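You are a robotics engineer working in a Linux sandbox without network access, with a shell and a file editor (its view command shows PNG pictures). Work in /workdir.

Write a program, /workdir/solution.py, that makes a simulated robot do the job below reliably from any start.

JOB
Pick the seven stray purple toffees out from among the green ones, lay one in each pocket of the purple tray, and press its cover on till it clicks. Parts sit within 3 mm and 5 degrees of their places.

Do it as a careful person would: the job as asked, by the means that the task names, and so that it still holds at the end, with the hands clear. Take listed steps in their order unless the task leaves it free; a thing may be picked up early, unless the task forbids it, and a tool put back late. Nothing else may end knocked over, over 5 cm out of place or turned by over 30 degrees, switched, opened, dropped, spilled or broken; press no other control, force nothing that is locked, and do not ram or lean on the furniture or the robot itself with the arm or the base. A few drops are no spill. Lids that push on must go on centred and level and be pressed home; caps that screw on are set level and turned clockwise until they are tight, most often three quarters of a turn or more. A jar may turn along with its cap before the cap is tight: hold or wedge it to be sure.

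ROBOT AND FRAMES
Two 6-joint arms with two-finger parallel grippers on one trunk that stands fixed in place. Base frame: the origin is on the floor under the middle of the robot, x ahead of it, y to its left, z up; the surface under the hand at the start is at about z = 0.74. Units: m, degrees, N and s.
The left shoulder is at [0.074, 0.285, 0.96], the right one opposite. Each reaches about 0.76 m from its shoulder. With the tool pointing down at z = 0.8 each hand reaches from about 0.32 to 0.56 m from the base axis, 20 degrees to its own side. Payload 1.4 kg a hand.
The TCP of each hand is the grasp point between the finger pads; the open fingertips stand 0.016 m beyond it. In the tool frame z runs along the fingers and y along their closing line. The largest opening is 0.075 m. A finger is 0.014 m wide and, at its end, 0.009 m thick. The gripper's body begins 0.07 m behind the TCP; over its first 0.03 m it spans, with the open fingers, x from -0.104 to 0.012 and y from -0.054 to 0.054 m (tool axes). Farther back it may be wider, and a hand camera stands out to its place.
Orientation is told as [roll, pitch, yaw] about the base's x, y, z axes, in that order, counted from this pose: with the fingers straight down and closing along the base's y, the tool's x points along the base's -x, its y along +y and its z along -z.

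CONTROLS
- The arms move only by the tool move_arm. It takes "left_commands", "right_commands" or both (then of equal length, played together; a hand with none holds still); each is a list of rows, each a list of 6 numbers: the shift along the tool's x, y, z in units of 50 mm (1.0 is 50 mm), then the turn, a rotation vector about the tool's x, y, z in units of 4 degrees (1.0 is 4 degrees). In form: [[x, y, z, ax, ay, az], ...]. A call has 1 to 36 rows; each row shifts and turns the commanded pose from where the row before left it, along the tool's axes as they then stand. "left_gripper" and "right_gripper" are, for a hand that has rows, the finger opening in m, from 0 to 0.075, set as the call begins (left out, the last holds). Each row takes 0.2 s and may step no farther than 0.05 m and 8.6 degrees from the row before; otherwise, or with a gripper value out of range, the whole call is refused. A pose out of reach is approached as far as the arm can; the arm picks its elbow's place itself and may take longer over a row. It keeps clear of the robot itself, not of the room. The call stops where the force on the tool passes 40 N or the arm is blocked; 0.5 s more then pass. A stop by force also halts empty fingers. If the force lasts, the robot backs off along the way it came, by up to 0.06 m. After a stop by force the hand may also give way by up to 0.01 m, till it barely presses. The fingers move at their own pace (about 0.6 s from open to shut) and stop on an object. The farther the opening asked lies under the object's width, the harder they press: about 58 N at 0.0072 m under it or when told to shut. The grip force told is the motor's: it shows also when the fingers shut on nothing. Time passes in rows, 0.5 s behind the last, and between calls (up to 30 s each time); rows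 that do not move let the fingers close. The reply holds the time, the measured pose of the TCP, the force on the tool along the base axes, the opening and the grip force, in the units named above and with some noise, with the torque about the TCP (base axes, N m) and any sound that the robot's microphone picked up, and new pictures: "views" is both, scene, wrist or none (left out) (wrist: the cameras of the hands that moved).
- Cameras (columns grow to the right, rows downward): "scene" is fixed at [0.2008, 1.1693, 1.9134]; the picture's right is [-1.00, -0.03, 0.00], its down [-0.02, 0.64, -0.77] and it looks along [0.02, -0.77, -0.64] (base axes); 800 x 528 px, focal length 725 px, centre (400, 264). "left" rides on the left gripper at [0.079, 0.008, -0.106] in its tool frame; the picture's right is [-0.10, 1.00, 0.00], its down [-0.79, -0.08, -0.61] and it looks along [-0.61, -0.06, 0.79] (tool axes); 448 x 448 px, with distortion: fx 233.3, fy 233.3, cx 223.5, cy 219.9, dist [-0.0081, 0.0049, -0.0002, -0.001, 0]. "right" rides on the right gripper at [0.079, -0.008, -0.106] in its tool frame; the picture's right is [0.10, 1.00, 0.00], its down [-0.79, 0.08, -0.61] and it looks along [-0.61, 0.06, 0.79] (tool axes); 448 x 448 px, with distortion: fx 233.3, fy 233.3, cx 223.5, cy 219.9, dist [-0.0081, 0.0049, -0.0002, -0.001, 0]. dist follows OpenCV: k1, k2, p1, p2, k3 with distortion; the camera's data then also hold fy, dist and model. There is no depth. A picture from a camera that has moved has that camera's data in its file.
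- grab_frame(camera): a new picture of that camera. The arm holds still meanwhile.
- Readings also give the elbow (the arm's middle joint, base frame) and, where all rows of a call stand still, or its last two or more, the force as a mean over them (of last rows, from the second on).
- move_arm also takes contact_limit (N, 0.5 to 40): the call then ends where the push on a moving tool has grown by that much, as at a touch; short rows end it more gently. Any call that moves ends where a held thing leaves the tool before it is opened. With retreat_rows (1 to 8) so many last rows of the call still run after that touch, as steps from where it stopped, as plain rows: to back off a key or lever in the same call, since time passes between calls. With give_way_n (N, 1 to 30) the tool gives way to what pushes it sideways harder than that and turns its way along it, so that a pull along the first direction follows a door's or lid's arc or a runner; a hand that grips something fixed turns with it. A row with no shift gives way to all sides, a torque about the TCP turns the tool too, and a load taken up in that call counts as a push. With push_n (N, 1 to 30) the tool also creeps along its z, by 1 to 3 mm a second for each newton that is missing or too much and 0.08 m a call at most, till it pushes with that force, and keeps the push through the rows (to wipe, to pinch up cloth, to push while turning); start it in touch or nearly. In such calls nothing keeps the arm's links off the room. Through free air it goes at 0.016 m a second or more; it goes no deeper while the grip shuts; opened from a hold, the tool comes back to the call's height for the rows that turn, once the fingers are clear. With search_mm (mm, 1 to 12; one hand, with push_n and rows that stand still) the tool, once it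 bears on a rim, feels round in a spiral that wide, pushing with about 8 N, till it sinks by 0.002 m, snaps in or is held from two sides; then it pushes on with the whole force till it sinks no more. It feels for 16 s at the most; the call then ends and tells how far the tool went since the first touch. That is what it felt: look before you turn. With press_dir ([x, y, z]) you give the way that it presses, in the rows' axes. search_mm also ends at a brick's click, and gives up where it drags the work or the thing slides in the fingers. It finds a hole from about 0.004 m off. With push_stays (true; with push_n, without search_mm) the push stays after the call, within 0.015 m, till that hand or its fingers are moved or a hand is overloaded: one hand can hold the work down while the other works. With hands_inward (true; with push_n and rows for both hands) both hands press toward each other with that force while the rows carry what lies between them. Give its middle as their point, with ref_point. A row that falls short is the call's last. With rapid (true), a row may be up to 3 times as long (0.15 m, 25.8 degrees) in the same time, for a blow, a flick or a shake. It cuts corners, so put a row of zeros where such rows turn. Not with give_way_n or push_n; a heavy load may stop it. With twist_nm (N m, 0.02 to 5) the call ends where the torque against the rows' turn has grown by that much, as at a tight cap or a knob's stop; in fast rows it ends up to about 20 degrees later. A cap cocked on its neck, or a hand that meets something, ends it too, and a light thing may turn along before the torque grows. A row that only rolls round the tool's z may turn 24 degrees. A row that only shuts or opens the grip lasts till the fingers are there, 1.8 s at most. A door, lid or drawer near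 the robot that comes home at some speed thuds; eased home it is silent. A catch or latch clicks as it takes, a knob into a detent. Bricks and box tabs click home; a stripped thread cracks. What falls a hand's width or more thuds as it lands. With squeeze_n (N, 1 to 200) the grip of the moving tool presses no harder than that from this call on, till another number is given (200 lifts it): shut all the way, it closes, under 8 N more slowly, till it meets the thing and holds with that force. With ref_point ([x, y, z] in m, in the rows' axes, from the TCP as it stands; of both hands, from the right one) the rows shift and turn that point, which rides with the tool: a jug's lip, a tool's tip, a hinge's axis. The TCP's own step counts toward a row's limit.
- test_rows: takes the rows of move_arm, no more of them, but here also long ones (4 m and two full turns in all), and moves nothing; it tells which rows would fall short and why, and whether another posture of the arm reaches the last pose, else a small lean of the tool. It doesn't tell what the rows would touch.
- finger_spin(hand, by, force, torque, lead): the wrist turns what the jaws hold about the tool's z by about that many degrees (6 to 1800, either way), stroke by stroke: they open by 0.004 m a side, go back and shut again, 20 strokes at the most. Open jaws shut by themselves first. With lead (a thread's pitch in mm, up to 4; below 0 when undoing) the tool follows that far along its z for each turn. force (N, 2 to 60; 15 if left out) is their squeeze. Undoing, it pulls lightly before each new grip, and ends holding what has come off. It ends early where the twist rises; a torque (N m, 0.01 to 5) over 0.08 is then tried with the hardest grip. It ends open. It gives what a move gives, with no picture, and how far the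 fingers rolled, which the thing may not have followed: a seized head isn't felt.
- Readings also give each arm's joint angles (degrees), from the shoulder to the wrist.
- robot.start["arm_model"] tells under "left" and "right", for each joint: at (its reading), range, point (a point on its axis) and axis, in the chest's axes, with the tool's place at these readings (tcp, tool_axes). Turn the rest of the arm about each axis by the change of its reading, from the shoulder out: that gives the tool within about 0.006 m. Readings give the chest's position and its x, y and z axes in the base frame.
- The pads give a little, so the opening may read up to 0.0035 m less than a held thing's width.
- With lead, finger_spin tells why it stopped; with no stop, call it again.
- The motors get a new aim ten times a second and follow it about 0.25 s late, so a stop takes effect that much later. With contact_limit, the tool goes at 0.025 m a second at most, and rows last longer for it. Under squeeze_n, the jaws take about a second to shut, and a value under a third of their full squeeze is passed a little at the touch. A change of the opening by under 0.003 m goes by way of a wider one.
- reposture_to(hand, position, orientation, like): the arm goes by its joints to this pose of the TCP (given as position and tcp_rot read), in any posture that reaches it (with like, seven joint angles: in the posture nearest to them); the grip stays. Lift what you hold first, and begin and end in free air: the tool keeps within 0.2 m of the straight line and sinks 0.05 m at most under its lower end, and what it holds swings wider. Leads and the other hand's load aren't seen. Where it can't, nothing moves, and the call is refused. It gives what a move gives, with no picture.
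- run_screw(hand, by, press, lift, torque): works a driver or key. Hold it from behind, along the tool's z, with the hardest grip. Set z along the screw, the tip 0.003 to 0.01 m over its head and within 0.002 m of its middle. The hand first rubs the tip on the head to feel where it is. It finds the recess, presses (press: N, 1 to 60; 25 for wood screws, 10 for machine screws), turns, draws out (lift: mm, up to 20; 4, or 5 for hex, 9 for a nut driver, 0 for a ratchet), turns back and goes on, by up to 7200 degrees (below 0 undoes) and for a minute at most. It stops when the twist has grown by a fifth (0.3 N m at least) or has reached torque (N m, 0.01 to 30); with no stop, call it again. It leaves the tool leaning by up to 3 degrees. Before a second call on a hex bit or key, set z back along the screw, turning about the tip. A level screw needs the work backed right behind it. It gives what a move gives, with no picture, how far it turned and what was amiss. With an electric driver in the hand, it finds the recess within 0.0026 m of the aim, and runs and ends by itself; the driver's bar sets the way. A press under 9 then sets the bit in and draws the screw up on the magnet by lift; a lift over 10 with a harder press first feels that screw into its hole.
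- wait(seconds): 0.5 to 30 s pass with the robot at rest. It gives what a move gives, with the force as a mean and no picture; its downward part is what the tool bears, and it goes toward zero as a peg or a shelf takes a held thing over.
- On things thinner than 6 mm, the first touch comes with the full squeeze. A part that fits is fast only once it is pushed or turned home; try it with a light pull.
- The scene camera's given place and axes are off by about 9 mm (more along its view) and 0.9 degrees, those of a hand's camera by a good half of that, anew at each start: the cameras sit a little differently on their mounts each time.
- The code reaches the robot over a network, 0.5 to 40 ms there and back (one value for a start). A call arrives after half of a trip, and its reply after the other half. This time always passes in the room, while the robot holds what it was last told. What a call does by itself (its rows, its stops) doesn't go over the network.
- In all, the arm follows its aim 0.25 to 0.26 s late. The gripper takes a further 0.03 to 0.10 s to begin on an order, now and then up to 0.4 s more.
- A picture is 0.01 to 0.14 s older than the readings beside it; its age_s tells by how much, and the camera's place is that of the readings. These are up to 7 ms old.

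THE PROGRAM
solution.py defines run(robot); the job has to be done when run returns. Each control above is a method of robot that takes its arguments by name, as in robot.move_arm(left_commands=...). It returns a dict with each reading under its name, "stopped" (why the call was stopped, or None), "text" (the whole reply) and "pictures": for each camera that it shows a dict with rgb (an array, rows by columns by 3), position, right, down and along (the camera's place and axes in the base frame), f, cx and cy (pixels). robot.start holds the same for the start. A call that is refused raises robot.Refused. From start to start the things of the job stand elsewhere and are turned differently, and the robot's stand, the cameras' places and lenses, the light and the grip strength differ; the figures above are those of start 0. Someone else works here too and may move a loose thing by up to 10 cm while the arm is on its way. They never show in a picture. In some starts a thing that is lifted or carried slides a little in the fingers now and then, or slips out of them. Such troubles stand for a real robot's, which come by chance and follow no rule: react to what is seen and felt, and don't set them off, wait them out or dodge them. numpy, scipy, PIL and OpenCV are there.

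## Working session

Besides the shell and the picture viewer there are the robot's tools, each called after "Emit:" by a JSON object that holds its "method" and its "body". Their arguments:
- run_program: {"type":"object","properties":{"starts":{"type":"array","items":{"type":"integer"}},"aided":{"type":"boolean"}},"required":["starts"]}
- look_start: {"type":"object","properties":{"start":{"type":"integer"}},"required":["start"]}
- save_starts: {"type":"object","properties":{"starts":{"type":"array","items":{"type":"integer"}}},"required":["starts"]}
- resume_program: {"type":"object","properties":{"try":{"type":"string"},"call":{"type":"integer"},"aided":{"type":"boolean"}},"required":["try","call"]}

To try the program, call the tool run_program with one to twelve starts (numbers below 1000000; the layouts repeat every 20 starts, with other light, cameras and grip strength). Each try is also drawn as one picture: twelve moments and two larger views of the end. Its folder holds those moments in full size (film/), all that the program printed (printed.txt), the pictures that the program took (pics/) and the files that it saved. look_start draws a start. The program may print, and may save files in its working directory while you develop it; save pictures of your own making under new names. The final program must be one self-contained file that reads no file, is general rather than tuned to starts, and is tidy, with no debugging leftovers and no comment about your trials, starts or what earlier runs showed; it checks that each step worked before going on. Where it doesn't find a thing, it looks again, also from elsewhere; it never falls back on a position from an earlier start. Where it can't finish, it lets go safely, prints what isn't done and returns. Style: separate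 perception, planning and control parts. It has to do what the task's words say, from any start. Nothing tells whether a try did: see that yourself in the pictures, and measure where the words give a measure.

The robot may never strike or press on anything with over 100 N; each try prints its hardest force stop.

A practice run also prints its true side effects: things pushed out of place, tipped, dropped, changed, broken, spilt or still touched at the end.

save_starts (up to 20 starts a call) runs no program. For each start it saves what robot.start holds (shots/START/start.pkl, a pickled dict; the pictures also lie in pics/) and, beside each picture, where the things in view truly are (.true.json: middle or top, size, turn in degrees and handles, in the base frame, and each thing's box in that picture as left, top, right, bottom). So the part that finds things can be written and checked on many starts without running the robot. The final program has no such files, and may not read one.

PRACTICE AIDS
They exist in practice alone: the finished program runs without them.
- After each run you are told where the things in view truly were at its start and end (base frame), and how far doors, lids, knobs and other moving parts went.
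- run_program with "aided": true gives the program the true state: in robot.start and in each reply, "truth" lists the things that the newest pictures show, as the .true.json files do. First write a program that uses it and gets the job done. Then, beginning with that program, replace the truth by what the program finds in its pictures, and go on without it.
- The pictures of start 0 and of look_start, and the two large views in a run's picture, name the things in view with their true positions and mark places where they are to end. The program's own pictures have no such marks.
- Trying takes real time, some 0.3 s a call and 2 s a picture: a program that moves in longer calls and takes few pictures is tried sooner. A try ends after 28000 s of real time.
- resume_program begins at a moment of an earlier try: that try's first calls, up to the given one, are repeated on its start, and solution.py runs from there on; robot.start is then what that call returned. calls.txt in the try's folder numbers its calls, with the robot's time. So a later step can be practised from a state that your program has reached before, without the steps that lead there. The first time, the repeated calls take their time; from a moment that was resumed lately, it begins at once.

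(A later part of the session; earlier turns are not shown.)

```bash
cd /workdir; cat dev/p2.py
```

```text
# ------------------------------------------------------------------ planning

LIFT = 64 * MM              # takes a toffee from the bin's floor over its rim
TIP_ABOVE_BASE = 3.5 * MM   # how far the fingertips stay above a toffee's underside
CAMERA_TO_BASE = 99 * MM    # how near a hand's camera may come to the axis of its arm's base
LEAST_ELBOW = 38 * DEG      # a straighter arm swings, and misjudges forces
RELEASE_OPENING, SLIDING_OPENING = 37 * MM, 12 * MM
HOOK_SLACK = 11 * MM        # how far short of an edge the fingers come down to draw it
LONGEST_DRAW = 37 * MM      # how far the tray or the bin may be drawn out from under the plate

# The tool's pose in the thing's frame as it grips, and as it comes down, which is tilted next to a wall.
Grip = namedtuple("Grip", "tool entry opening cost")
Move = namedtuple("Move", "cost toffee grip place")
Draw = namedtuple("Draw", "tool shift")


class Kinematics:
    """The arm's joints as the robot describes them."""

    def __init__(self, start, side):
        model = start["arm_model"][side]
        self.used = [i for i, axis in enumerate(model["axis"]) if np.any(axis)]
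        chest = pose(np.array(start["chest axes"]).T, start["chest position"])
        self.at = np.array(model["at"])[self.used] * DEG
        self.limits = np.array(model["range"])[self.used] * DEG + (3 * DEG, -3 * DEG)
        self.limits[2, 0] = max(self.limits[2, 0], LEAST_ELBOW)
        self.points = transform(chest, np.array(model["point"])[self.used])
        axes = np.array(model["axis"])[self.used] @ chest[:3, :3].T
        self.axes = axes / np.linalg.norm(axes, axis=1)[:, None]
        self.tool = chest @ pose(orthonormal(np.array(model["tool_axes"]).T), model["tcp"])

    def bearing(self, pos):
        return np.arctan2(pos[1] - self.points[0, 1], pos[0] - self.points[0, 0])

    def distance(self, pos):
        return np.linalg.norm(pos[:2] - self.points[0, :2])

    def forward(self, joints):
        frame, points, axes = np.eye(4), [], []
        for turn, point, axis in zip(rotation(self.axes * (joints - self.at)[:, None]), self.points, self.axes):
            points.append(transform(frame, point))
            axes.append(frame[:3, :3] @ axis)
            frame = frame @ pose(turn, point - turn @ point)
        frame = frame @ self.tool
        return frame, np.vstack([np.cross(axes, frame[:3, 3] - points).T, np.transpose(axes)])

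    def solve(self, goal):
        """Joint angles that reach the goal with some room to spare, or None."""
        bearing = self.bearing(goal[:3, 3])
        roll = wrap(bearing - yaw_of(goal @ pose(FINGERS_DOWN)))
        if abs(roll) > np.abs(self.limits[5]).max() + 15 * DEG:
            return None
        joints = np.array([bearing * np.sign(self.axes[0, 2]), 0.6, 1.7, 0.9, np.pi / 2,
                           roll * np.sign(self.axes[5] @ self.tool[:3, 2])])
        weight = np.array([1, 1, 1, 0.2, 0.2, 0.2])
        for _ in range(14):
            joints = np.clip(joints, *self.limits.T)
            frame, jac = self.forward(joints)
            error, jac = weight * gap(frame, goal), jac * weight[:, None]
            if np.linalg.norm(error) < 2e-5:
                return joints
            step = np.linalg.solve(jac.T @ jac + 1e-5 * np.eye(6), jac.T @ error)
            joints = joints + step * min(1, 0.5 / np.abs(step).max())
        return None


def body_points(tool, opening):
    """The outer corners of the gripper and its camera."""
    jaw = opening / 2 / MM
    corners = ((7, jaw + 18, 0), (12, max(jaw + 26, 35), -70), (-60, max(jaw + 26, 45), -70), (-104, 36, -70),
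               (29, 10, -90), (88, 15, -100), (95, 15, -112), (101, 15, -124))
    return transform(tool, np.array([(x, side * y, z) for side in (-1, 1) for x, y, z in corners]) * MM)


def clears_plate(tool, opening):
    """Whether the hand keeps clear of the robot's own plate, with some room for steering."""
    corners = body_points(tool, opening)
    return not np.any((corners[:, 0] < PLATE_X + 7 * MM) & (corners[:, 2] < PLATE_Z + 4 * MM))


def grip_on(heading, lean, tip_height, along=0.0):
    """The tool's pose in a thing's frame, along being towards the side away from the camera.

    tip_height is how far the fingers' lowest corner stays above the thing's origin.
    """
    drop = FINGER_REACH * np.cos(lean) + FINGER_HALF_WIDTH * abs(np.sin(lean))
    offset = along - 10 * MM * np.sin(lean)
    return tool_pose((offset * np.cos(heading), offset * np.sin(heading), tip_height + drop), heading, lean)


FINGER_EDGES = np.array([(x, y, z) for first, last, thickness, z in FINGER_STEPS
                         for x in np.linspace(first, last, (last - first) // 7 + 1) for y in (0, thickness)]) * MM


def finger_points(tool, opening):
    """Points on the fingers' lower edges."""
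    one = FINGER_EDGES + (0, opening / 2, 0)
    return transform(tool, np.vstack([one, one * (1, -1, 1)]))


def entries(heading, lean, along):
    """One grip on a toffee with all the ways to come down to it: narrower, or tilted sideways about the lower fingertip."""
    tool = grip_on(heading * DEG, lean * DEG, TIP_ABOVE_BASE - TOFFEE_HALF[2], along * MM)
    cost = 0.2 * abs(lean + 8) + 0.3 * max(lean - 8, 0) + 0.6 * max(lean - 16, 0) + 0.15 * abs(along)
    grips = []
    for tilt, (opening, tightness) in product((0, 5, -5, 9, -9, 14, -14), ((42, 0), (38, 2), (35.5, 5))):
        pivot = pose(pos=(0, np.sign(tilt) * opening / 2 * MM, FINGER_REACH))
        entry = tool @ pivot @ pose(rotation([tilt * DEG, 0, 0])) @ inverse(pivot)
        lowest = finger_points(entry, opening * MM)[:, 2].min() + TOFFEE_HALF[2]
        entry = shifted(entry, z=max(2 * MM - lowest, 0)) if tilt else tool
        grips.append(Grip(tool, entry, opening * MM, cost + tightness + 0.35 * abs(tilt) + (tilt != 0)))
    return grips


GRIPS = [entries(*choice) for choice in product((90, -90), (-10, -5, -15, 0, 8, 16, 24), (0, -5, 5, -10, 10, -15, 15))]
GRIP_FINGERS = np.array([[finger_points(grip.entry, grip.opening) for grip in row] for row in GRIPS])
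GRIP_COSTS = np.array([[grip.cost for grip in row] for row in GRIPS])


def ranked_grips(toffee, surroundings, wanted_room=5 * MM):
    """Grips whose fingers fit between walls and neighbours, best first. A neighbour gives way to a light touch."""
    fingers = transform(toffee, GRIP_FINGERS)
    wall, neighbour = surroundings.from_walls(fingers), surroundings.from_toffees(fingers) + 2 * MM
    costs = GRIP_COSTS + (2 * np.maximum(wanted_room - wall, 0) + 1.5 * np.maximum(wanted_room - neighbour, 0)) / MM
    costs[np.minimum(wall, neighbour) < 0.5 * MM] = np.inf
    grips = [row[cost.argmin()]._replace(cost=cost.min()) for row, cost in zip(GRIPS, costs) if cost.min() < np.inf]
    return sorted((grip for grip in grips if surroundings.clears_stand(body_points(toffee @ grip.entry, grip.opening))),
                  key=lambda grip: grip.cost)


def can_take(hand, toffee, grip):
    return hand.can_work_at(toffee @ grip.entry, grip.opening) and (
        grip.entry is grip.tool or hand.can_work_at(toffee @ grip.tool, 35 * MM))


def can_grip(hand, toffee):
    """Whether the hand could grip the toffee if it lay alone."""
    return any(can_take(hand, toffee, row[0]) for row in GRIPS)


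def ranked_places(hand, tool, places):
    """The places (cost, pose), turned either way, best first. It costs more to have the camera near the plate or facing it."""
    def awkward(goal):
        return 0.6 * max(8 * MM - hand.past_plate(goal), 0) / MM + abs(yaw_of(goal @ pose(FINGERS_DOWN))) / (90 * DEG)

    ways = [(cost + awkward(way @ tool), way) for cost, place in places for way in both_ways(place)]
    return sorted(ways, key=lambda pair: pair[0])


def plan_move(hand, toffee, grips, places, has_room=lambda tool: True):
    """The cheapest way to take the toffee to one of the places, which are given as (cost, pose); or None."""
    best, least = None, np.inf
    for grip in sorted(grips, key=lambda grip: grip.cost):
        ways = ranked_places(hand, grip.tool, places) if grip.cost < least else []
        if ways and grip.cost + ways[0][0] < least and can_take(hand, toffee, grip):
            for cost, way in ways:
                if grip.cost + cost < least and has_room(way @ grip.tool) and hand.can_work_at(way @ grip.tool, RELEASE_OPENING):
                    best, least = Move(grip.cost + cost, toffee, grip, way), grip.cost + cost
    return best


def best_place(hand, tool, places, opening):
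    """The cheapest of the places that the hand can take its load to, or None."""
    for _, way in ranked_places(hand, tool, places):
        if hand.reaches(way @ tool, opening) and hand.past_plate(way @ tool) > -10 * MM:
            return way
    return None


TOFFEE_FOOT = with_z(np.vstack([rectangle_points(TOFFEE_HALF[:2], 6 * MM, 1 * MM)[0], [(0, 0), (0, 0.015), (0, -0.015)]]))


LAYING_ROOM = np.vstack([TOFFEE_FOOT, with_z(rectangle_points(np.array([30, 14]) * MM, 7 * MM, 0)[0])])    # with the fingers


def clear_places(surroundings, taker, takers_bin, pockets):
    """Places in the bin, in its frame, from which the taker can bring a toffee to a pocket; as (cost, pose)."""
    spots = np.array(list(product(range(-110, 111, 5), range(-85, 91, 5), (0,)))) * MM
    scored = []
    for yaw in np.arange(0, 180, 15) * DEG:
        place = flat_pose(0, 0, LYING_Z - TABLE_Z, yaw)
        rooms = surroundings.room(transform(surroundings.bin, transform(place, LAYING_ROOM) + spots[:, None]))
        for spot, room in zip(spots[rooms > 0], rooms[rooms > 0]):
            scored.append((min(room, 12 * MM) - 0.03 * taker.arm.distance(transform(takers_bin, spot)), shifted(place, *spot)))
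    tried, places = [], []
    for _, place in sorted(scored, key=lambda pair: -pair[0]):
        if len(tried) < 14 and all(apart(place, other) > 25 * MM or abs(wrap(yaw_of(place) - yaw_of(other), np.pi)) > 40 * DEG
                                   for other in tried):
            tried.append(place)
            grips = ranked_grips(surroundings.bin @ place, surroundings, 8 * MM)
            moves = [plan_move(taker, shifted(takers_bin @ place, x, y), grips, pockets) for x, y in ((-0.008, 0), (0.008, 0.008))]
            if None not in moves:
                cramped = 8 * MM - surroundings.room(transform(surroundings.bin @ place, LAYING_ROOM))
                places.append((max(move.cost for move in moves) + max(cramped / MM, 0), place))
    return places


def roomiest_place_near(place, surroundings):
    shifts = np.array(list(product(range(-16, 17, 2), range(-16, 17, 2), (0,)))) * MM
    rooms = np.minimum(surroundings.room(transform(place, LAYING_ROOM) + shifts[:, None]), 10 * MM)
    best = np.argmax(rooms - 0.15 * np.linalg.norm(shifts, axis=1))
    dbg('roomiest', shifts[best] / MM, rooms[best] / MM, rooms[len(rooms) // 2] / MM)
    return shifted(place, *shifts[best]) if rooms[best] > 0 else place


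def presses_on(hand, toffee):
    """The poses in which the hand can set its fingertips on the toffee's back."""
    presses = [toffee @ grip_on(heading * DEG, lean * DEG, TOFFEE_HALF[2])
               for lean, heading in product((-10, 0, 10, 20), (0, 180, 90, -90))]
    return [press for press in presses if hand.reaches(press, SLIDING_OPENING) and hand.reaches(shifted(press, z=LIFT), SLIDING_OPENING)]


def grip_cost(toffee, surroundings, grippers, most=np.inf):
    """The cost of the best grip that one of the grippers can take on the toffee, but no more than most."""
    for grip in ranked_grips(toffee, surroundings, 7 * MM):
        if grip.cost < most and any(can_take(gripper, shifted(toffee, x=-4 * MM), grip) for gripper in grippers):
            return grip.cost
    return most


def plan_slide(hand, surroundings, grippers, most):
    """A press on a toffee and a shift to where one of the grippers can take it, for less than most; or None."""
    def has_room(press):
        return (surroundings.from_walls(finger_points(press, SLIDING_OPENING)) > 1 * MM
                and surroundings.clears_stand(body_points(press, SLIDING_OPENING)))

    toffee, shifts = surroundings.toffee, []
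    foot = transform(toffee, TOFFEE_FOOT)
    for shift in np.array(list(product(range(-42, 43, 7), range(-42, 43, 7), (0,)))) * MM:
        swept = foot + shift * np.array([0.33, 0.66, 1])[:, None, None]
        pushed = -surroundings.from_toffees(swept).min()
        if pushed < 8 * MM and surroundings.from_walls(swept[-1]) > 2 * MM and np.linalg.norm(shift) > 9 * MM:
            shifts.append((0.15 * np.linalg.norm(shift) / MM + max(pushed / MM + 2, 0), *shift[:2]))
    presses = [press for press in presses_on(hand, toffee)
               if has_room(press) and surroundings.from_toffees(finger_points(press, SLIDING_OPENING)) > -1.5 * MM]
    best = None
    for cost, x, y in sorted(shifts)[:40]:
        ends = (press for press in presses if has_room(shifted(press, x, y)) and hand.reaches(shifted(press, x, y), SLIDING_OPENING))
        press = next(ends, None) if cost < most else None
        if press is not None:
            total = cost + grip_cost(shifted(toffee, x, y), surroundings, grippers, most)
            if total < most:
                best, most = Draw(press, np.array([x, y])), total
    return best


def free_run(frame, half, direction, wanted, other, others_half):
    """How much of the wanted way a thing can be drawn before it meets the other one."""
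    border, others_border = (with_z(rectangle_points(size, 5 * MM, 0)[0]) for size in (half, others_half))
    for way in np.arange(0, wanted, MM):
        there = shifted(frame, *direction * way)
        if min(beyond(other, others_half, transform(there, border)).min(),
               beyond(there, half, transform(other, others_border)).min()) < 5 * MM:
            return way
    return wanted


def plan_tray_draw(hand, tray, pockets, cover, wanted):
    """The shut fingers in the middle one of these pockets, and the shift with which they draw the tray forward."""
    pocket = min(pockets, key=lambda pocket: abs(pocket[1, 3] - tray[1, 3]) - 0.3 * pocket[0, 3])
    pocket = max(both_ways(pocket), key=lambda way: way[0, 1])
    forward = pocket[:2, 1]
    way = free_run(tray, TRAY_HALF, forward, wanted, cover, COVER_HALF[:2])
    for lean in (0, -5, -10):
        tool = pocket @ grip_on(90 * DEG, lean * DEG, 3 * MM - TOFFEE_HALF[2], POCKET_HALF[1] - FINGER_HALF_WIDTH - HOOK_SLACK)
        if way > 4 * MM and hand.can_work_at(tool, 0):
            return Draw(tool, forward * way)
    return None


def plan_bin_draw(hand, bin_pose, cover, wanted):
    """The shut fingers inside the bin's far wall, and the shift with which they draw it forward."""
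    forward = bin_pose[:2, 1]
    way = free_run(bin_pose, BIN_HALF, forward, wanted, cover, COVER_HALF[:2])
    for x, lean, heading in product((0, 0.03, -0.03), (0, 10, 20), (0, 180)):
        spot = bin_pose @ pose(pos=(x, BIN_HALF[1] - BIN_WALL - FINGER_STEPS[1][2] * MM - HOOK_SLACK, 0))
        tool = spot @ grip_on(heading * DEG, lean * DEG, 28 * MM, -10 * MM)
        if way > 4 * MM and hand.can_work_at(tool, 0, 40 * MM) and hand.reaches(shifted(tool, *forward * (way + 2 * HOOK_SLACK)), 0):
            return Draw(tool, forward * way)
    return None


def plan_cover_draw(hand, cover, tray, bin_pose):
    """The fingertips on the near part of the cover's top, and the shift with which they draw it towards the arm."""
    bearing = hand.arm.bearing(cover[:3, 3])
    for turn in np.array([0, 30, -30]) * DEG:
        inward = -np.array([np.cos(bearing + turn), np.sin(bearing + turn)])
        way = min(free_run(cover, COVER_HALF[:2], inward, 70 * MM, *other) for other in ((tray, TRAY_HALF), (bin_pose, BIN_HALF)))
        for lean in np.array([0, 10, 20, 30, 40]) * DEG:
            tool = pose(pos=cover[:3, 3] + (*inward * 55 * MM, 0)) @ grip_on(bearing, lean, 2 * COVER_HALF[2])
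            if way > 15 * MM and hand.can_work_at(tool, SLIDING_OPENING, 40 * MM):
                return Draw(tool, inward * way)
    return None


def plan_pinch(hand, toffee):
    """The tool's pose in a seated toffee's frame with the fingertips beside it, just over the deck; or None."""
    over_deck = DECK_H - POCKET_FLOOR_H - TOFFEE_HALF[2] + 1 * MM
    for lean, along in ((-5, 0), (-10, 0), (0, 0), (-15, 0), (-15, 6), (8, 0), (-15, 12)):
        for heading in (90, -90):
            tool = grip_on(heading * DEG, lean * DEG, over_deck, along * MM)
            if hand.can_work_at(toffee @ tool, RELEASE_OPENING, 30 * MM) and hand.past_plate(toffee @ tool) > 3 * MM:
                return tool
    return None


def viewpoint(hand, target, distance, turns=(0, 25, 50, -25, 75, -50), leans=(0, 10, 20, 30), rise=0.4):
    """A pose that shows the target clear of the fingers and of the plate, or None.

    turns are from the arm's own direction, in degrees like the leans; rise is the
    tangent of the angle by which the target lies above the picture's middle.
    """
    ray = np.array([0, -rise, 1]) / np.hypot(rise, 1)
    bearing = hand.arm.bearing(target)
    for turn, lean, farther in product(turns, leans, (0, 0.015, 0.03)):
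        tool = tool_pose((0, 0, 0), bearing + np.sign(bearing) * turn * DEG, lean * DEG)
        tool[:3, 3] = target - transform(tool @ hand.eye.mount, ray * (distance + farther))
        camera = (tool @ hand.eye.mount)[:3, 3]
        past_plate = camera[0] + (target[0] - 0.035 - camera[0]) * (camera[2] - PLATE_Z) / (camera[2] - target[2])
        if past_plate > PLATE_X and tool[2, 3] > target[2] + 0.074 and hand.reaches(tool, 42 * MM):
            return tool
    return None


def plan_cover_grip(hand, cover, tray):
    """A grip on the handle, across it or else over its ends, and the cover's place to go with it."""
    home = shifted(tray, z=COVER_HOME_H)
    for headings, opening in (((90, -90), 34 * MM), ((0, 180), 66 * MM)):
        for lean, heading in product((-8, 0, 6, 12, 18, 24, 30), headings):
            tool = grip_on(heading * DEG, lean * DEG, 2 * COVER_HALF[2] + 4 * MM)
            if hand.can_work_at(cover @ tool, opening, 40 * MM) and best_place(hand, tool, [(0, home)], opening) is not None:
                return Grip(tool, tool, opening, 0)
    return None


# ------------------------------------------------------------------- control

STILL = [0.0] * 6


class Setback(Exception):
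    """A step didn't work; the job is taken up again from a new look."""


@dataclass
class Load:
    """What a hand carries."""

    tool: np.ndarray        # the tool's pose in the thing's frame
    taken_at: np.ndarray    # the tool's pose as it was read when it gripped
    first_print: np.ndarray = None      # a toffee's print as it looked then


def steps_to(start, end, step):
    """Evenly spaced poses on the straight way from start, which is left out, to end."""
    way = gap(start, end)
    count = int(max(np.linalg.norm(way[:3]) / step, np.linalg.norm(way[3:]) / (8 * DEG))) + 1
    return [moved(start, way * (i + 1) / count) for i in range(count)]


class Hand:
    """Moves one arm, in poses as its eye believes them to be."""

    def __init__(self, robot, side):
        self.robot, self.side = robot, side
        self.arm = Kinematics(robot.start, side)
        self.reply = robot.start
        self.command = self.reading()
        self.eye = Eye(inverse(self.reading()) @ View(robot.start["pictures"][side]).pose)
        self.interrupted = False
        self.sounds = []
        self.load = None

    def read(self, name):
        return self.reply[self.side + "_" + name]

    def reading(self):
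        turn = Rotation.from_euler("xyz", self.read("tcp_rot"), degrees=True).as_matrix()
        return pose(turn @ FINGERS_DOWN, self.read("position"))

    def pose(self):
        return self.as_believed(self.reading())

    def holds(self):
        return self.read("width") > 8 * MM and self.read("grasp_force") > 4

    def as_believed(self, reading):
        return moved(reading, self.eye.offset(self.arm.bearing(reading[:3, 3])))

    def as_read(self, goal):
        return moved(goal, -self.eye.offset(self.arm.bearing(goal[:3, 3])))

    def reaches(self, goal, opening):
        command = self.as_read(goal)
        return clears_plate(command, opening) and not self.off_the_base(command).any() and self.arm.solve(command) is not None

    def off_the_base(self, command):
        """The level shift that keeps the camera clear of the arm's own base."""
        out = (command @ self.eye.mount)[:2, 3] - self.arm.points[0, :2]
        return out * max(CAMERA_TO_BASE / np.linalg.norm(out) - 1, 0)

    def past_plate(self, goal):
        """How far the camera would stand out beyond the plate's edge; behind it, the plate hides the work."""
        return (goal @ self.eye.mount)[0, 3] - PLATE_X

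    def can_work_at(self, goal, opening, lift=LIFT):
        return self.past_plate(goal) > -3 * MM and self.reaches(goal, opening) and self.reaches(shifted(goal, z=lift), opening)

    def send(self, rows, **options):
        self.reply = self.robot.move_arm(**{self.side + "_commands": rows}, **options)
        self.sounds.append(str(self.reply.get("heard", "")))

    def play(self, path, opening=None, rest=0, look=True, **options):
        """Run through the commanded poses, wait for the soft arm to stop swinging, then take a picture."""
        rows = []
        for before, after in zip([self.command] + path, path):
            step = inverse(before) @ after
            rows.append(np.r_[step[:3, 3] / 0.05, rotvec(step[:3, :3]) / (4 * DEG)].tolist())
        if opening is not None:
            options[self.side + "_gripper"] = float(np.clip(opening, 0, FULL_OPENING))
        self.send(rows + [STILL] * rest, **options)
        self.interrupted = bool(self.reply["stopped"]) or any("out of reach" in key for key in self.reply)
        if self.interrupted:
            self.command = self.reading()
        elif path:
            self.command = path[-1]
        for _ in range(5):
            before = self.reading()
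            self.send([STILL], views="wrist" if look else "none")
            if np.linalg.norm(gap(before, self.reading())[:3]) < 0.7 * MM:
                break
        if look:
            reading = self.reading()
            self.eye.take(self.reply["pictures"][self.side], reading, self.arm.bearing(reading[:3, 3]))

    def straight(self, command, step=0.035, **options):
        self.follow(steps_to(self.command, command, step), **options)

    def follow(self, path, **options):
        while len(path) > 30:
            self.play(path[:30], **dict(options, look=False))
            if self.interrupted:
                return self.play([], **dict(options, rest=1))
            path = path[30:]
        self.play(path, **options)

    def go(self, goal, **options):
        self.straight(self.as_read(goal), **options)

    def nudge(self, six, **options):
        """Move the command by so much, which also works off the joints' friction."""
        self.straight(moved(self.command, np.asarray(six, float)), **options)

    def rise(self, height, **options):
        self.straight(pose(self.command[:3, :3], self.command[:3, 3] * (1, 1, 0)
                           + (0, 0, self.reading()[2, 3] + height)), step=0.02, **options)

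    def draw(self, shift, extra=0.0):
        """Move so far on the level against a friction that holds the soft arm back, then ease off."""
        at_ease = gap(self.reading(), self.command)
        goal = shifted(self.reading(), *shift * (1 + extra / np.linalg.norm(shift)))
        for attempt in range(10):
            rest, strain = gap(self.reading(), goal), gap(moved(self.reading(), at_ease), self.command)
            dbg('draw', rest / ([MM] * 3 + [DEG] * 3), strain[:3] / MM)
            if rest[:2] @ shift < 3 * MM * np.linalg.norm(shift) or np.linalg.norm(strain[:3]) > 50 * MM:
                break
            self.nudge(rest * (1 if attempt == 0 else 0.6), step=0.005, look=False)
        self.straight(moved(self.reading(), at_ease), step=0.005, look=False)

    def grip(self, opening, rest=3, **options):
        self.play([], opening=opening, rest=rest, **options)

    def swing(self, goal, **options):
        """Go by the joints, which keeps clear of their limits, and never dip below the ends."""
        command = self.as_read(goal)
        first = np.array(self.read("joint angles"))[self.arm.used] * DEG
        last = self.arm.solve(command)
        if last is None:
            return self.straight(command, **options)
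        lowest = min(self.command[2, 3], command[2, 3])
        fine = [self.arm.forward(first + (last - first) * share)[0] for share in np.linspace(0, 1, 21)]
        ways = np.array([gap(a, b) for a, b in zip(fine, fine[1:])])
        count = int(20 * max(np.linalg.norm(ways[:, :3], axis=1).max() / 0.033,
                             np.linalg.norm(ways[:, 3:], axis=1).max() / (7 * DEG))) + 1
        path = [self.arm.forward(first + (last - first) * i / count)[0] for i in range(1, count)]
        path = [shifted(frame, *1.3 * self.off_the_base(frame), max(lowest - frame[2, 3], 0)) for frame in path] + [command]
        self.follow([frame for start, end in zip([self.command] + path, path) for frame in steps_to(start, end, 0.045)], **options)

    def steer(self, aim, good_enough, tries=7):
        """Nudge towards the pose that aim() reads from the newest picture; True once it is there."""
        trailing = gap(self.reading(), self.command)[:3]
        for attempt in range(tries + 1):
            goal = aim()
            error = gap(self.pose(), goal)
            dbg('steer', error / ([MM] * 3 + [DEG] * 3))
            if good_enough(inverse(goal) @ self.pose()):
                return True
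            held_back = np.linalg.norm(gap(self.reading(), self.command)[:3] - trailing) > 12 * MM
            if attempt == tries or held_back or (attempt > 1 and self.interrupted):
                return False
            self.nudge(error * (1 if np.linalg.norm(error[:3]) > 4 * MM else 0.8), step=0.008)
```

```bash
cd /workdir; grep -n -A32 'tray draw 28.54' runs/023_start33/trace.txt | cut -c1-230; echo; cat runs/023_start37/printed.txt | cut -c1-300 | head -40
```

```text
15:   # tray draw 28.54 [36.03  8.42]
16-16 22.3 persist>draw_tray_out>draw_tray>swing r [0.2921, -0.2796, 0.8175] [1.6, 2.3, 12.8] F[0.5, -1.0, 0.8] w0.0026 g0.0  
17-17 23.0 persist>draw_tray_out>draw_tray>swing r [0.2921, -0.2796, 0.8175] [1.6, 2.3, 12.8] F[1.8, -0.4, -1.1] w0.0026 g0.0  
18-   # level match_tray 1 [ 244.24 -289.56  740.  ] -76.61 256 370 [-0.93 -2.02 -1.93] True
19-19 26.4 persist>draw_tray_out>draw_tray>go r [0.2926, -0.2784, 0.7822] [1.5, 1.9, 13.2] F[0.1, -0.3, 0.4] w0.0026 g0.1  
20-   # level match_tray 1 [ 243.67 -289.57  740.  ] -76.63 229 370 [-0.76 -2.17 -1.72] True
21-   # steer [  0.11   0.48 -17.28  -0.47   0.03   0.18]
22-21 29.4 persist>draw_tray_out>draw_tray>steer>nudge r [0.2936, -0.2773, 0.7645] [0.9, 1.9, 13.5] F[0.4, -0.6, -0.2] w0.0026 g0.0  
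23-   # level match_tray 1 [ 243.56 -289.54  740.  ] -76.66 203 370 [-0.77 -2.11 -1.8 ] True
24-   # steer [-1.   -0.61  0.5   0.13  0.12 -0.15]
25-   # draw [46.74 10.92  0.    0.    0.    0.  ] [0. 0. 0.]
26-22 32.1 persist>draw_tray_out>draw_tray>draw>nudge r [0.3131, -0.2719, 0.7655] [1.2, 7.6, 13.7] F[-5.1, -1.3, 1.7] w0.0026 g0.1  
27-   # draw [27.14  5.52 -1.    1.05 -5.61 -0.17] [27.14  5.52 -1.  ]
28-24 34.1 persist>draw_tray_out>draw_tray>draw>nudge r [0.3203, -0.2702, 0.7649] [0.9, 6.7, 13.7] F[-5.8, -1.3, 4.1] w0.0026 g0.1  
29-   # draw [20.04  3.72 -0.6   1.13 -4.67 -0.2 ] [36.32  7.04 -1.2 ]
30-26 35.9 persist>draw_tray_out>draw_tray>draw>nudge r [0.3245, -0.269, 0.764] [0.9, 5.6, 13.5] F[-7.9, -1.3, 2.4] w0.0027 g0.3  
31-   # draw [14.94  2.62  1.    0.79 -3.31  0.  ] [43.25  8.17  0.04]
32-29 38.3 persist>draw_tray_out>draw_tray>draw>nudge r [0.3336, -0.2675, 0.7624] [0.7, 3.5, 13.3] F[-5.1, -1.4, 2.7] w0.0027 g0.9  
33-   # draw [ 6.14  1.02  2.3   0.42 -1.34  0.3 ] [43.41  8.15  1.94]
34-31 39.7 persist>draw_tray_out>draw_tray>draw>nudge r [0.3511, -0.2635, 0.7629] [1.0, -0.4, 13.4] F[0.3, -0.4, -1.0] w0.0029 g0.0  
35-   # draw [-10.86  -2.48   1.9   -0.63   2.21   0.2 ] [30.1   5.26  2.92]
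36-33 42.3 persist>draw_tray_out>draw_tray>draw r [0.35, -0.2643, 0.762] [0.8, -0.1, 13.3] F[0.5, 0.3, 0.0] w0.0029 g0.1  
37-35 44.4 persist>draw_tray_out>draw_tray>rise r [0.3498, -0.264, 0.8234] [0.9, 0.1, 13.4] F[0.0, -0.1, -3.0] w0.0029 g0.1  
38-38 47.0 persist>draw_tray_out>inspect_tray>look_at>swing r [0.3286, -0.2712, 0.8706] [0.9, 16.9, 5.6] F[-0.7, 0.3, 0.1] w0.0029 g0.0  
39-   # level match_tray 1 [ 289.76 -279.68  740.  ] -77.57 329 370 [-1.26 -2.21 -4.13] True
40-   # POCKETS [0, 1, 2, 3, 4, 5, 6] [] []
41-   # tray draw 75.23 False
42-40 50.4 persist>survey>locate_bin>look_at>swing r [0.3237, -0.0266, 0.9339] [1.4, 1.6, 45.9] F[-0.9, -2.6, -0.3] w0.0029 g0.0  
43-   # bin score 31.34
44-   # level match_bin 8 [284.99  46.07 740.  ] -84.69 127 272 [-1.92 -2.06 -3.05] True
45-   # bin score 41.33
46-   # level match_bin 8 [285.24  46.06 740.  ] -84.69 129 272 [-1.97 -2.1  -2.97] True
47-   # toffee [273.02  68.88 748.9 ] 139.39 0.89 None

Trying again: the load slipped out
Trying again: the cover didn't click
Done.
```

```bash
cd /workdir; for r in 023_start24 023_start26 023_start30 023_start23 023_start37 023_start36 023_start18; do echo $r; grep -n '# draw\|tray draw' runs/$r/trace.txt | cut -c1-200; done
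```

```text
023_start24
14:   # tray draw 30.74 [36.69 -4.8 ]
26:   # draw [47.59 -6.23  0.    0.    0.    0.  ] [0. 0. 0.]
28:   # draw [28.29 -1.73 -0.8  -0.07 -5.74  0.25] [28.29 -1.73 -0.8 ]
30:   # draw [23.09 -1.13 -0.5  -0.48 -5.08  0.19] [40.07 -2.17 -0.98]
32:   # draw [10.19 -1.03  1.9  -0.18 -2.19 -0.2 ] [41.03 -2.75  1.12]
34:   # draw [ 3.09 -0.43  3.   -0.09 -0.69 -0.2 ] [40.04 -2.77  3.36]
36:   # draw [-2.91  0.27  1.9   0.04  0.3   0.  ] [35.9  -2.33  4.06]
42:   # tray draw 69.42 False
023_start26
13:   # tray draw 29.84 [36.91 -2.62]
22:   # draw [47.88 -3.4   0.    0.    0.    0.  ] [0. 0. 0.]
24:   # draw [28.48 -1.    0.8   0.09 -5.42  0.2 ] [28.48 -1.    0.8 ]
26:   # draw [22.88  0.1   0.6  -0.05 -4.81 -0.  ] [39.97 -0.5   1.08]
28:   # draw [14.08 -0.    1.7  -0.03 -3.21  0.  ] [44.89 -0.54  2.54]
30:   # draw [ 4.38 -0.    2.8   0.03 -1.   -0.1 ] [43.64 -0.54  4.66]
32:   # draw [-0.92 -0.    2.6   0.01  0.1  -0.1 ] [40.97 -0.54  6.14]
38:   # tray draw 67.56 False
023_start30
14:   # tray draw 25.98 [36.99 -0.72]
23:   # draw [47.99 -0.93  0.    0.    0.    0.  ] [0. 0. 0.]
25:   # draw [30.19 -0.73 -1.3   0.3  -6.11  0.26] [30.19 -0.73 -1.3 ]
27:   # draw [23.89 -0.23 -0.7   0.22 -5.2   0.17] [42.01 -0.67 -1.48]
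29:   # draw [-1.71 -0.43  2.5  -0.2   0.3   0.01] [30.74 -1.    1.3 ]
36:   # tray draw 63.9 False
023_start23
13:   # tray draw 39.31 [30.67 -0.98]
22:   # draw [41.67 -1.33  0.    0.    0.    0.  ] [0. 0. 0.]
24:   # draw [25.87 -1.63 -1.   -0.63 -5.19 -0.04] [25.87 -1.63 -1.  ]
26:   # draw [18.87 -1.53 -1.2  -0.32 -4.59  0.12] [34.39 -2.51 -1.8 ]
28:   # draw [13.67 -1.13  0.8  -0.37 -2.89  0.03] [40.51 -3.02 -0.52]
30:   # draw [ 2.87 -0.23  2.2   0.08 -0.6   0.09] [37.91 -2.8   1.36]
36:   # tray draw 65.42 False
023_start37
17:   # tray draw 21.66 [26.81 -3.23]
26:   # draw [37.73 -4.55  0.    0.    0.    0.  ] [0. 0. 0.]
28:   # draw [21.83 -0.95 -0.3  -0.01 -4.43  0.06] [21.83 -0.95 -0.3 ]
30:   # draw [19.13 -0.35 -0.5  -0.32 -4.39  0.18] [32.22 -0.91 -0.68]
32:   # draw [11.03  0.05  0.9  -0.41 -2.67  0.01] [35.6  -0.72  0.42]
34:   # draw [ 1.53  0.05  2.   -0.16 -0.49 -0.19] [32.72 -0.69  2.06]
42:   # tray draw 43.98 [ 4.97 -0.59]
51:   # draw [15.89 -1.88  0.    0.    0.    0.  ] [0. 0. 0.]
53:   # draw [ 3.19  0.02  1.3   0.04 -0.51 -0.01] [3.19 0.02 1.3 ]
55:   # draw [ 2.59 -0.08  0.2  -0.01 -0.91 -0.01] [ 4.5  -0.07  0.98]
63:   # tray draw 43.88 [ 4.96 -0.59]
72:   # draw [15.89 -1.9   0.    0.    0.    0.  ] [0. 0. 0.]
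74:   # draw [ 4.99 -0.6   1.5  -0.1  -0.79  0.2 ] [ 4.99 -0.6   1.5 ]
76:   # draw [ 4.69 -0.4   1.3  -0.16 -1.29  0.2 ] [ 7.68 -0.76  2.2 ]
78:   # draw [ 4.49 -0.4   1.4  -0.16 -1.29  0.1 ] [10.29 -1.01  3.08]
80:   # draw [ 4.29 -0.3   1.4  -0.13 -1.09 -0.2 ] [12.78 -1.15  3.92]
82:   # draw [ 4.19 -0.3   1.3  -0.09 -0.79 -0.2 ] [15.25 -1.33  4.66]
84:   # draw [ 4.09 -0.2   1.2  -0.09 -0.79 -0.2 ] [17.67 -1.41  5.34]
86:   # draw [ 3.19 -0.    0.5  -0.07 -0.6  -0.  ] [19.22 -1.33  5.36]
88:   # draw [ 1.99  0.2  -0.1  -0.06 -0.5  -0.  ] [19.93 -1.13  5.06]
123:   # draw [42.52 -1.89  0.    0.    0.    0.  ] [0. 0. 0.]
125:   # draw [11.32  0.21  1.1   0.38 -2.1  -0.36] [11.32  0.21  1.1 ]
127:   # draw [ 9.12 -0.19  2.4   0.5  -1.71 -0.39] [15.9  -0.07  3.06]
129:   # draw [ 3.72  0.41  2.9   0.15 -0.9  -0.16] [15.97  0.42  5.  ]
131:   # draw [ 2.92  0.71  2.7   0.05 -0.79 -0.14] [17.4   0.96  6.54]
023_start36
14:   # tray draw 34.07 [20.    0.34]
24:   # draw [31.    0.53  0.    0.    0.    0.  ] [0. 0. 0.]
26:   # draw [17.9   0.23  1.8   0.42 -3.2   0.2 ] [17.9   0.23  1.8 ]
28:   # draw [15.2   1.03  1.3  -0.18 -3.4   0.2 ] [25.93  1.17  2.38]
30:   # draw [14.4   0.93  1.3  -0.07 -3.2  -0.1 ] [34.25  1.69  3.16]
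32:   # draw [ 7.8   0.73  0.9   0.01 -1.9  -0.1 ] [36.29  2.05  3.54]
34:   # draw [ 3.4   0.03  1.1   0.01 -0.9  -0.2 ] [36.56  1.79  4.28]
36:   # draw [ 0.8  -0.07  1.3   0.   -0.2  -0.1 ] [36.    1.71  5.14]
46:   # tray draw 50.68 None
76:   # draw [32.08  0.97  0.    0.    0.    0.  ] [0. 0. 0.]
78:   # draw [ 8.88  0.37  0.3   0.45 -1.86 -0.15] [8.88 0.37 0.3 ]
80:   # draw [ 7.18  0.37  0.3   0.65 -1.75 -0.12] [12.5   0.59  0.48]
82:   # draw [ 5.18  0.07  0.5   0.23 -1.17 -0.22] [14.81  0.51  0.86]
84:   # draw [-0.32 -1.73  0.6  -0.21  0.29 -0.34] [12.41 -1.25  1.26]
023_start18
14:   # tray draw 53.68 [16.29 -0.96]
25:   # draw [27.27 -1.6   0.    0.    0.    0.  ] [0. 0. 0.]
27:   # draw [14.07 -1.4   1.   -0.22 -2.59 -0.1 ] [14.07 -1.4   1.  ]
29:   # draw [13.27 -0.7   0.9  -0.05 -3.1  -0.  ] [21.71 -1.54  1.5 ]
31:   # draw [12.47 -0.8   0.7  -0.04 -3.   -0.1 ] [28.87 -2.06  1.84]
33:   # draw [ 9.37 -0.6   0.5  -0.02 -2.5   0.1 ] [33.26 -2.34  2.06]
35:   # draw [ 5.97 -0.1   1.    0.03 -1.5  -0.1 ] [35.48 -2.2   2.86]
37:   # draw [ 1.67  0.2   0.8  -0.02 -0.3   0.2 ] [34.76 -1.96  3.26]
43:   # tray draw 65.8 False
```

```bash
cd /workdir; grep -n 'recover' runs/023_start37/trace.txt | cut -c1-220 | head; n=$(grep -n 'recover' runs/023_start37/trace.txt | head -1 | cut -d: -f1); sed -n "$((n-25)),$((n+25))p" runs/023_start37/trace.txt | cut -c1-250
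```

```text
sed: invalid option -- '2'
Usage: sed [OPTION]... {script-only-if-no-other-script} [input-file]...

  -n, --quiet, --silent
                 suppress automatic printing of pattern space
      --debug
                 annotate program execution
  -e script, --expression=script
                 add the script to the commands to be executed
  -f script-file, --file=script-file
                 add the contents of script-file to the commands to be executed
  --follow-symlinks
                 follow symlinks when processing in place
  -i[SUFFIX], --in-place[=SUFFIX]
                 edit files in place (makes backup if SUFFIX supplied)
  -l N, --line-length=N
                 specify the desired line-wrap length for the 'l' command
  --posix
                 disable all GNU extensions.
  -E, -r, --regexp-extended
                 use extended regular expressions in the script
                 (for portability use POSIX -E).
  -s, --separate
                 consider files as separate rather than as a single,
                 continuous long stream.
      --sandbox
                 operate in sandbox mode (disable e/r/w commands).
  -u, --unbuffered
                 load minimal amounts of data from the input files and flush
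                 the output buffers more often
  -z, --null-data
                 separate lines by NUL characters
      --help     display this help and exit
      --version  output version information and exit

If no -e, --expression, -f, or --file option is given, then the first
non-option argument is taken as the sed script to interpret.  All
remaining arguments are names of input files; if no input files are
specified, then the standard input is read.

GNU sed home page: <https://www.gnu.org/software/sed/>.
General help using GNU software: <https://www.gnu.org/gethelp/>.
```

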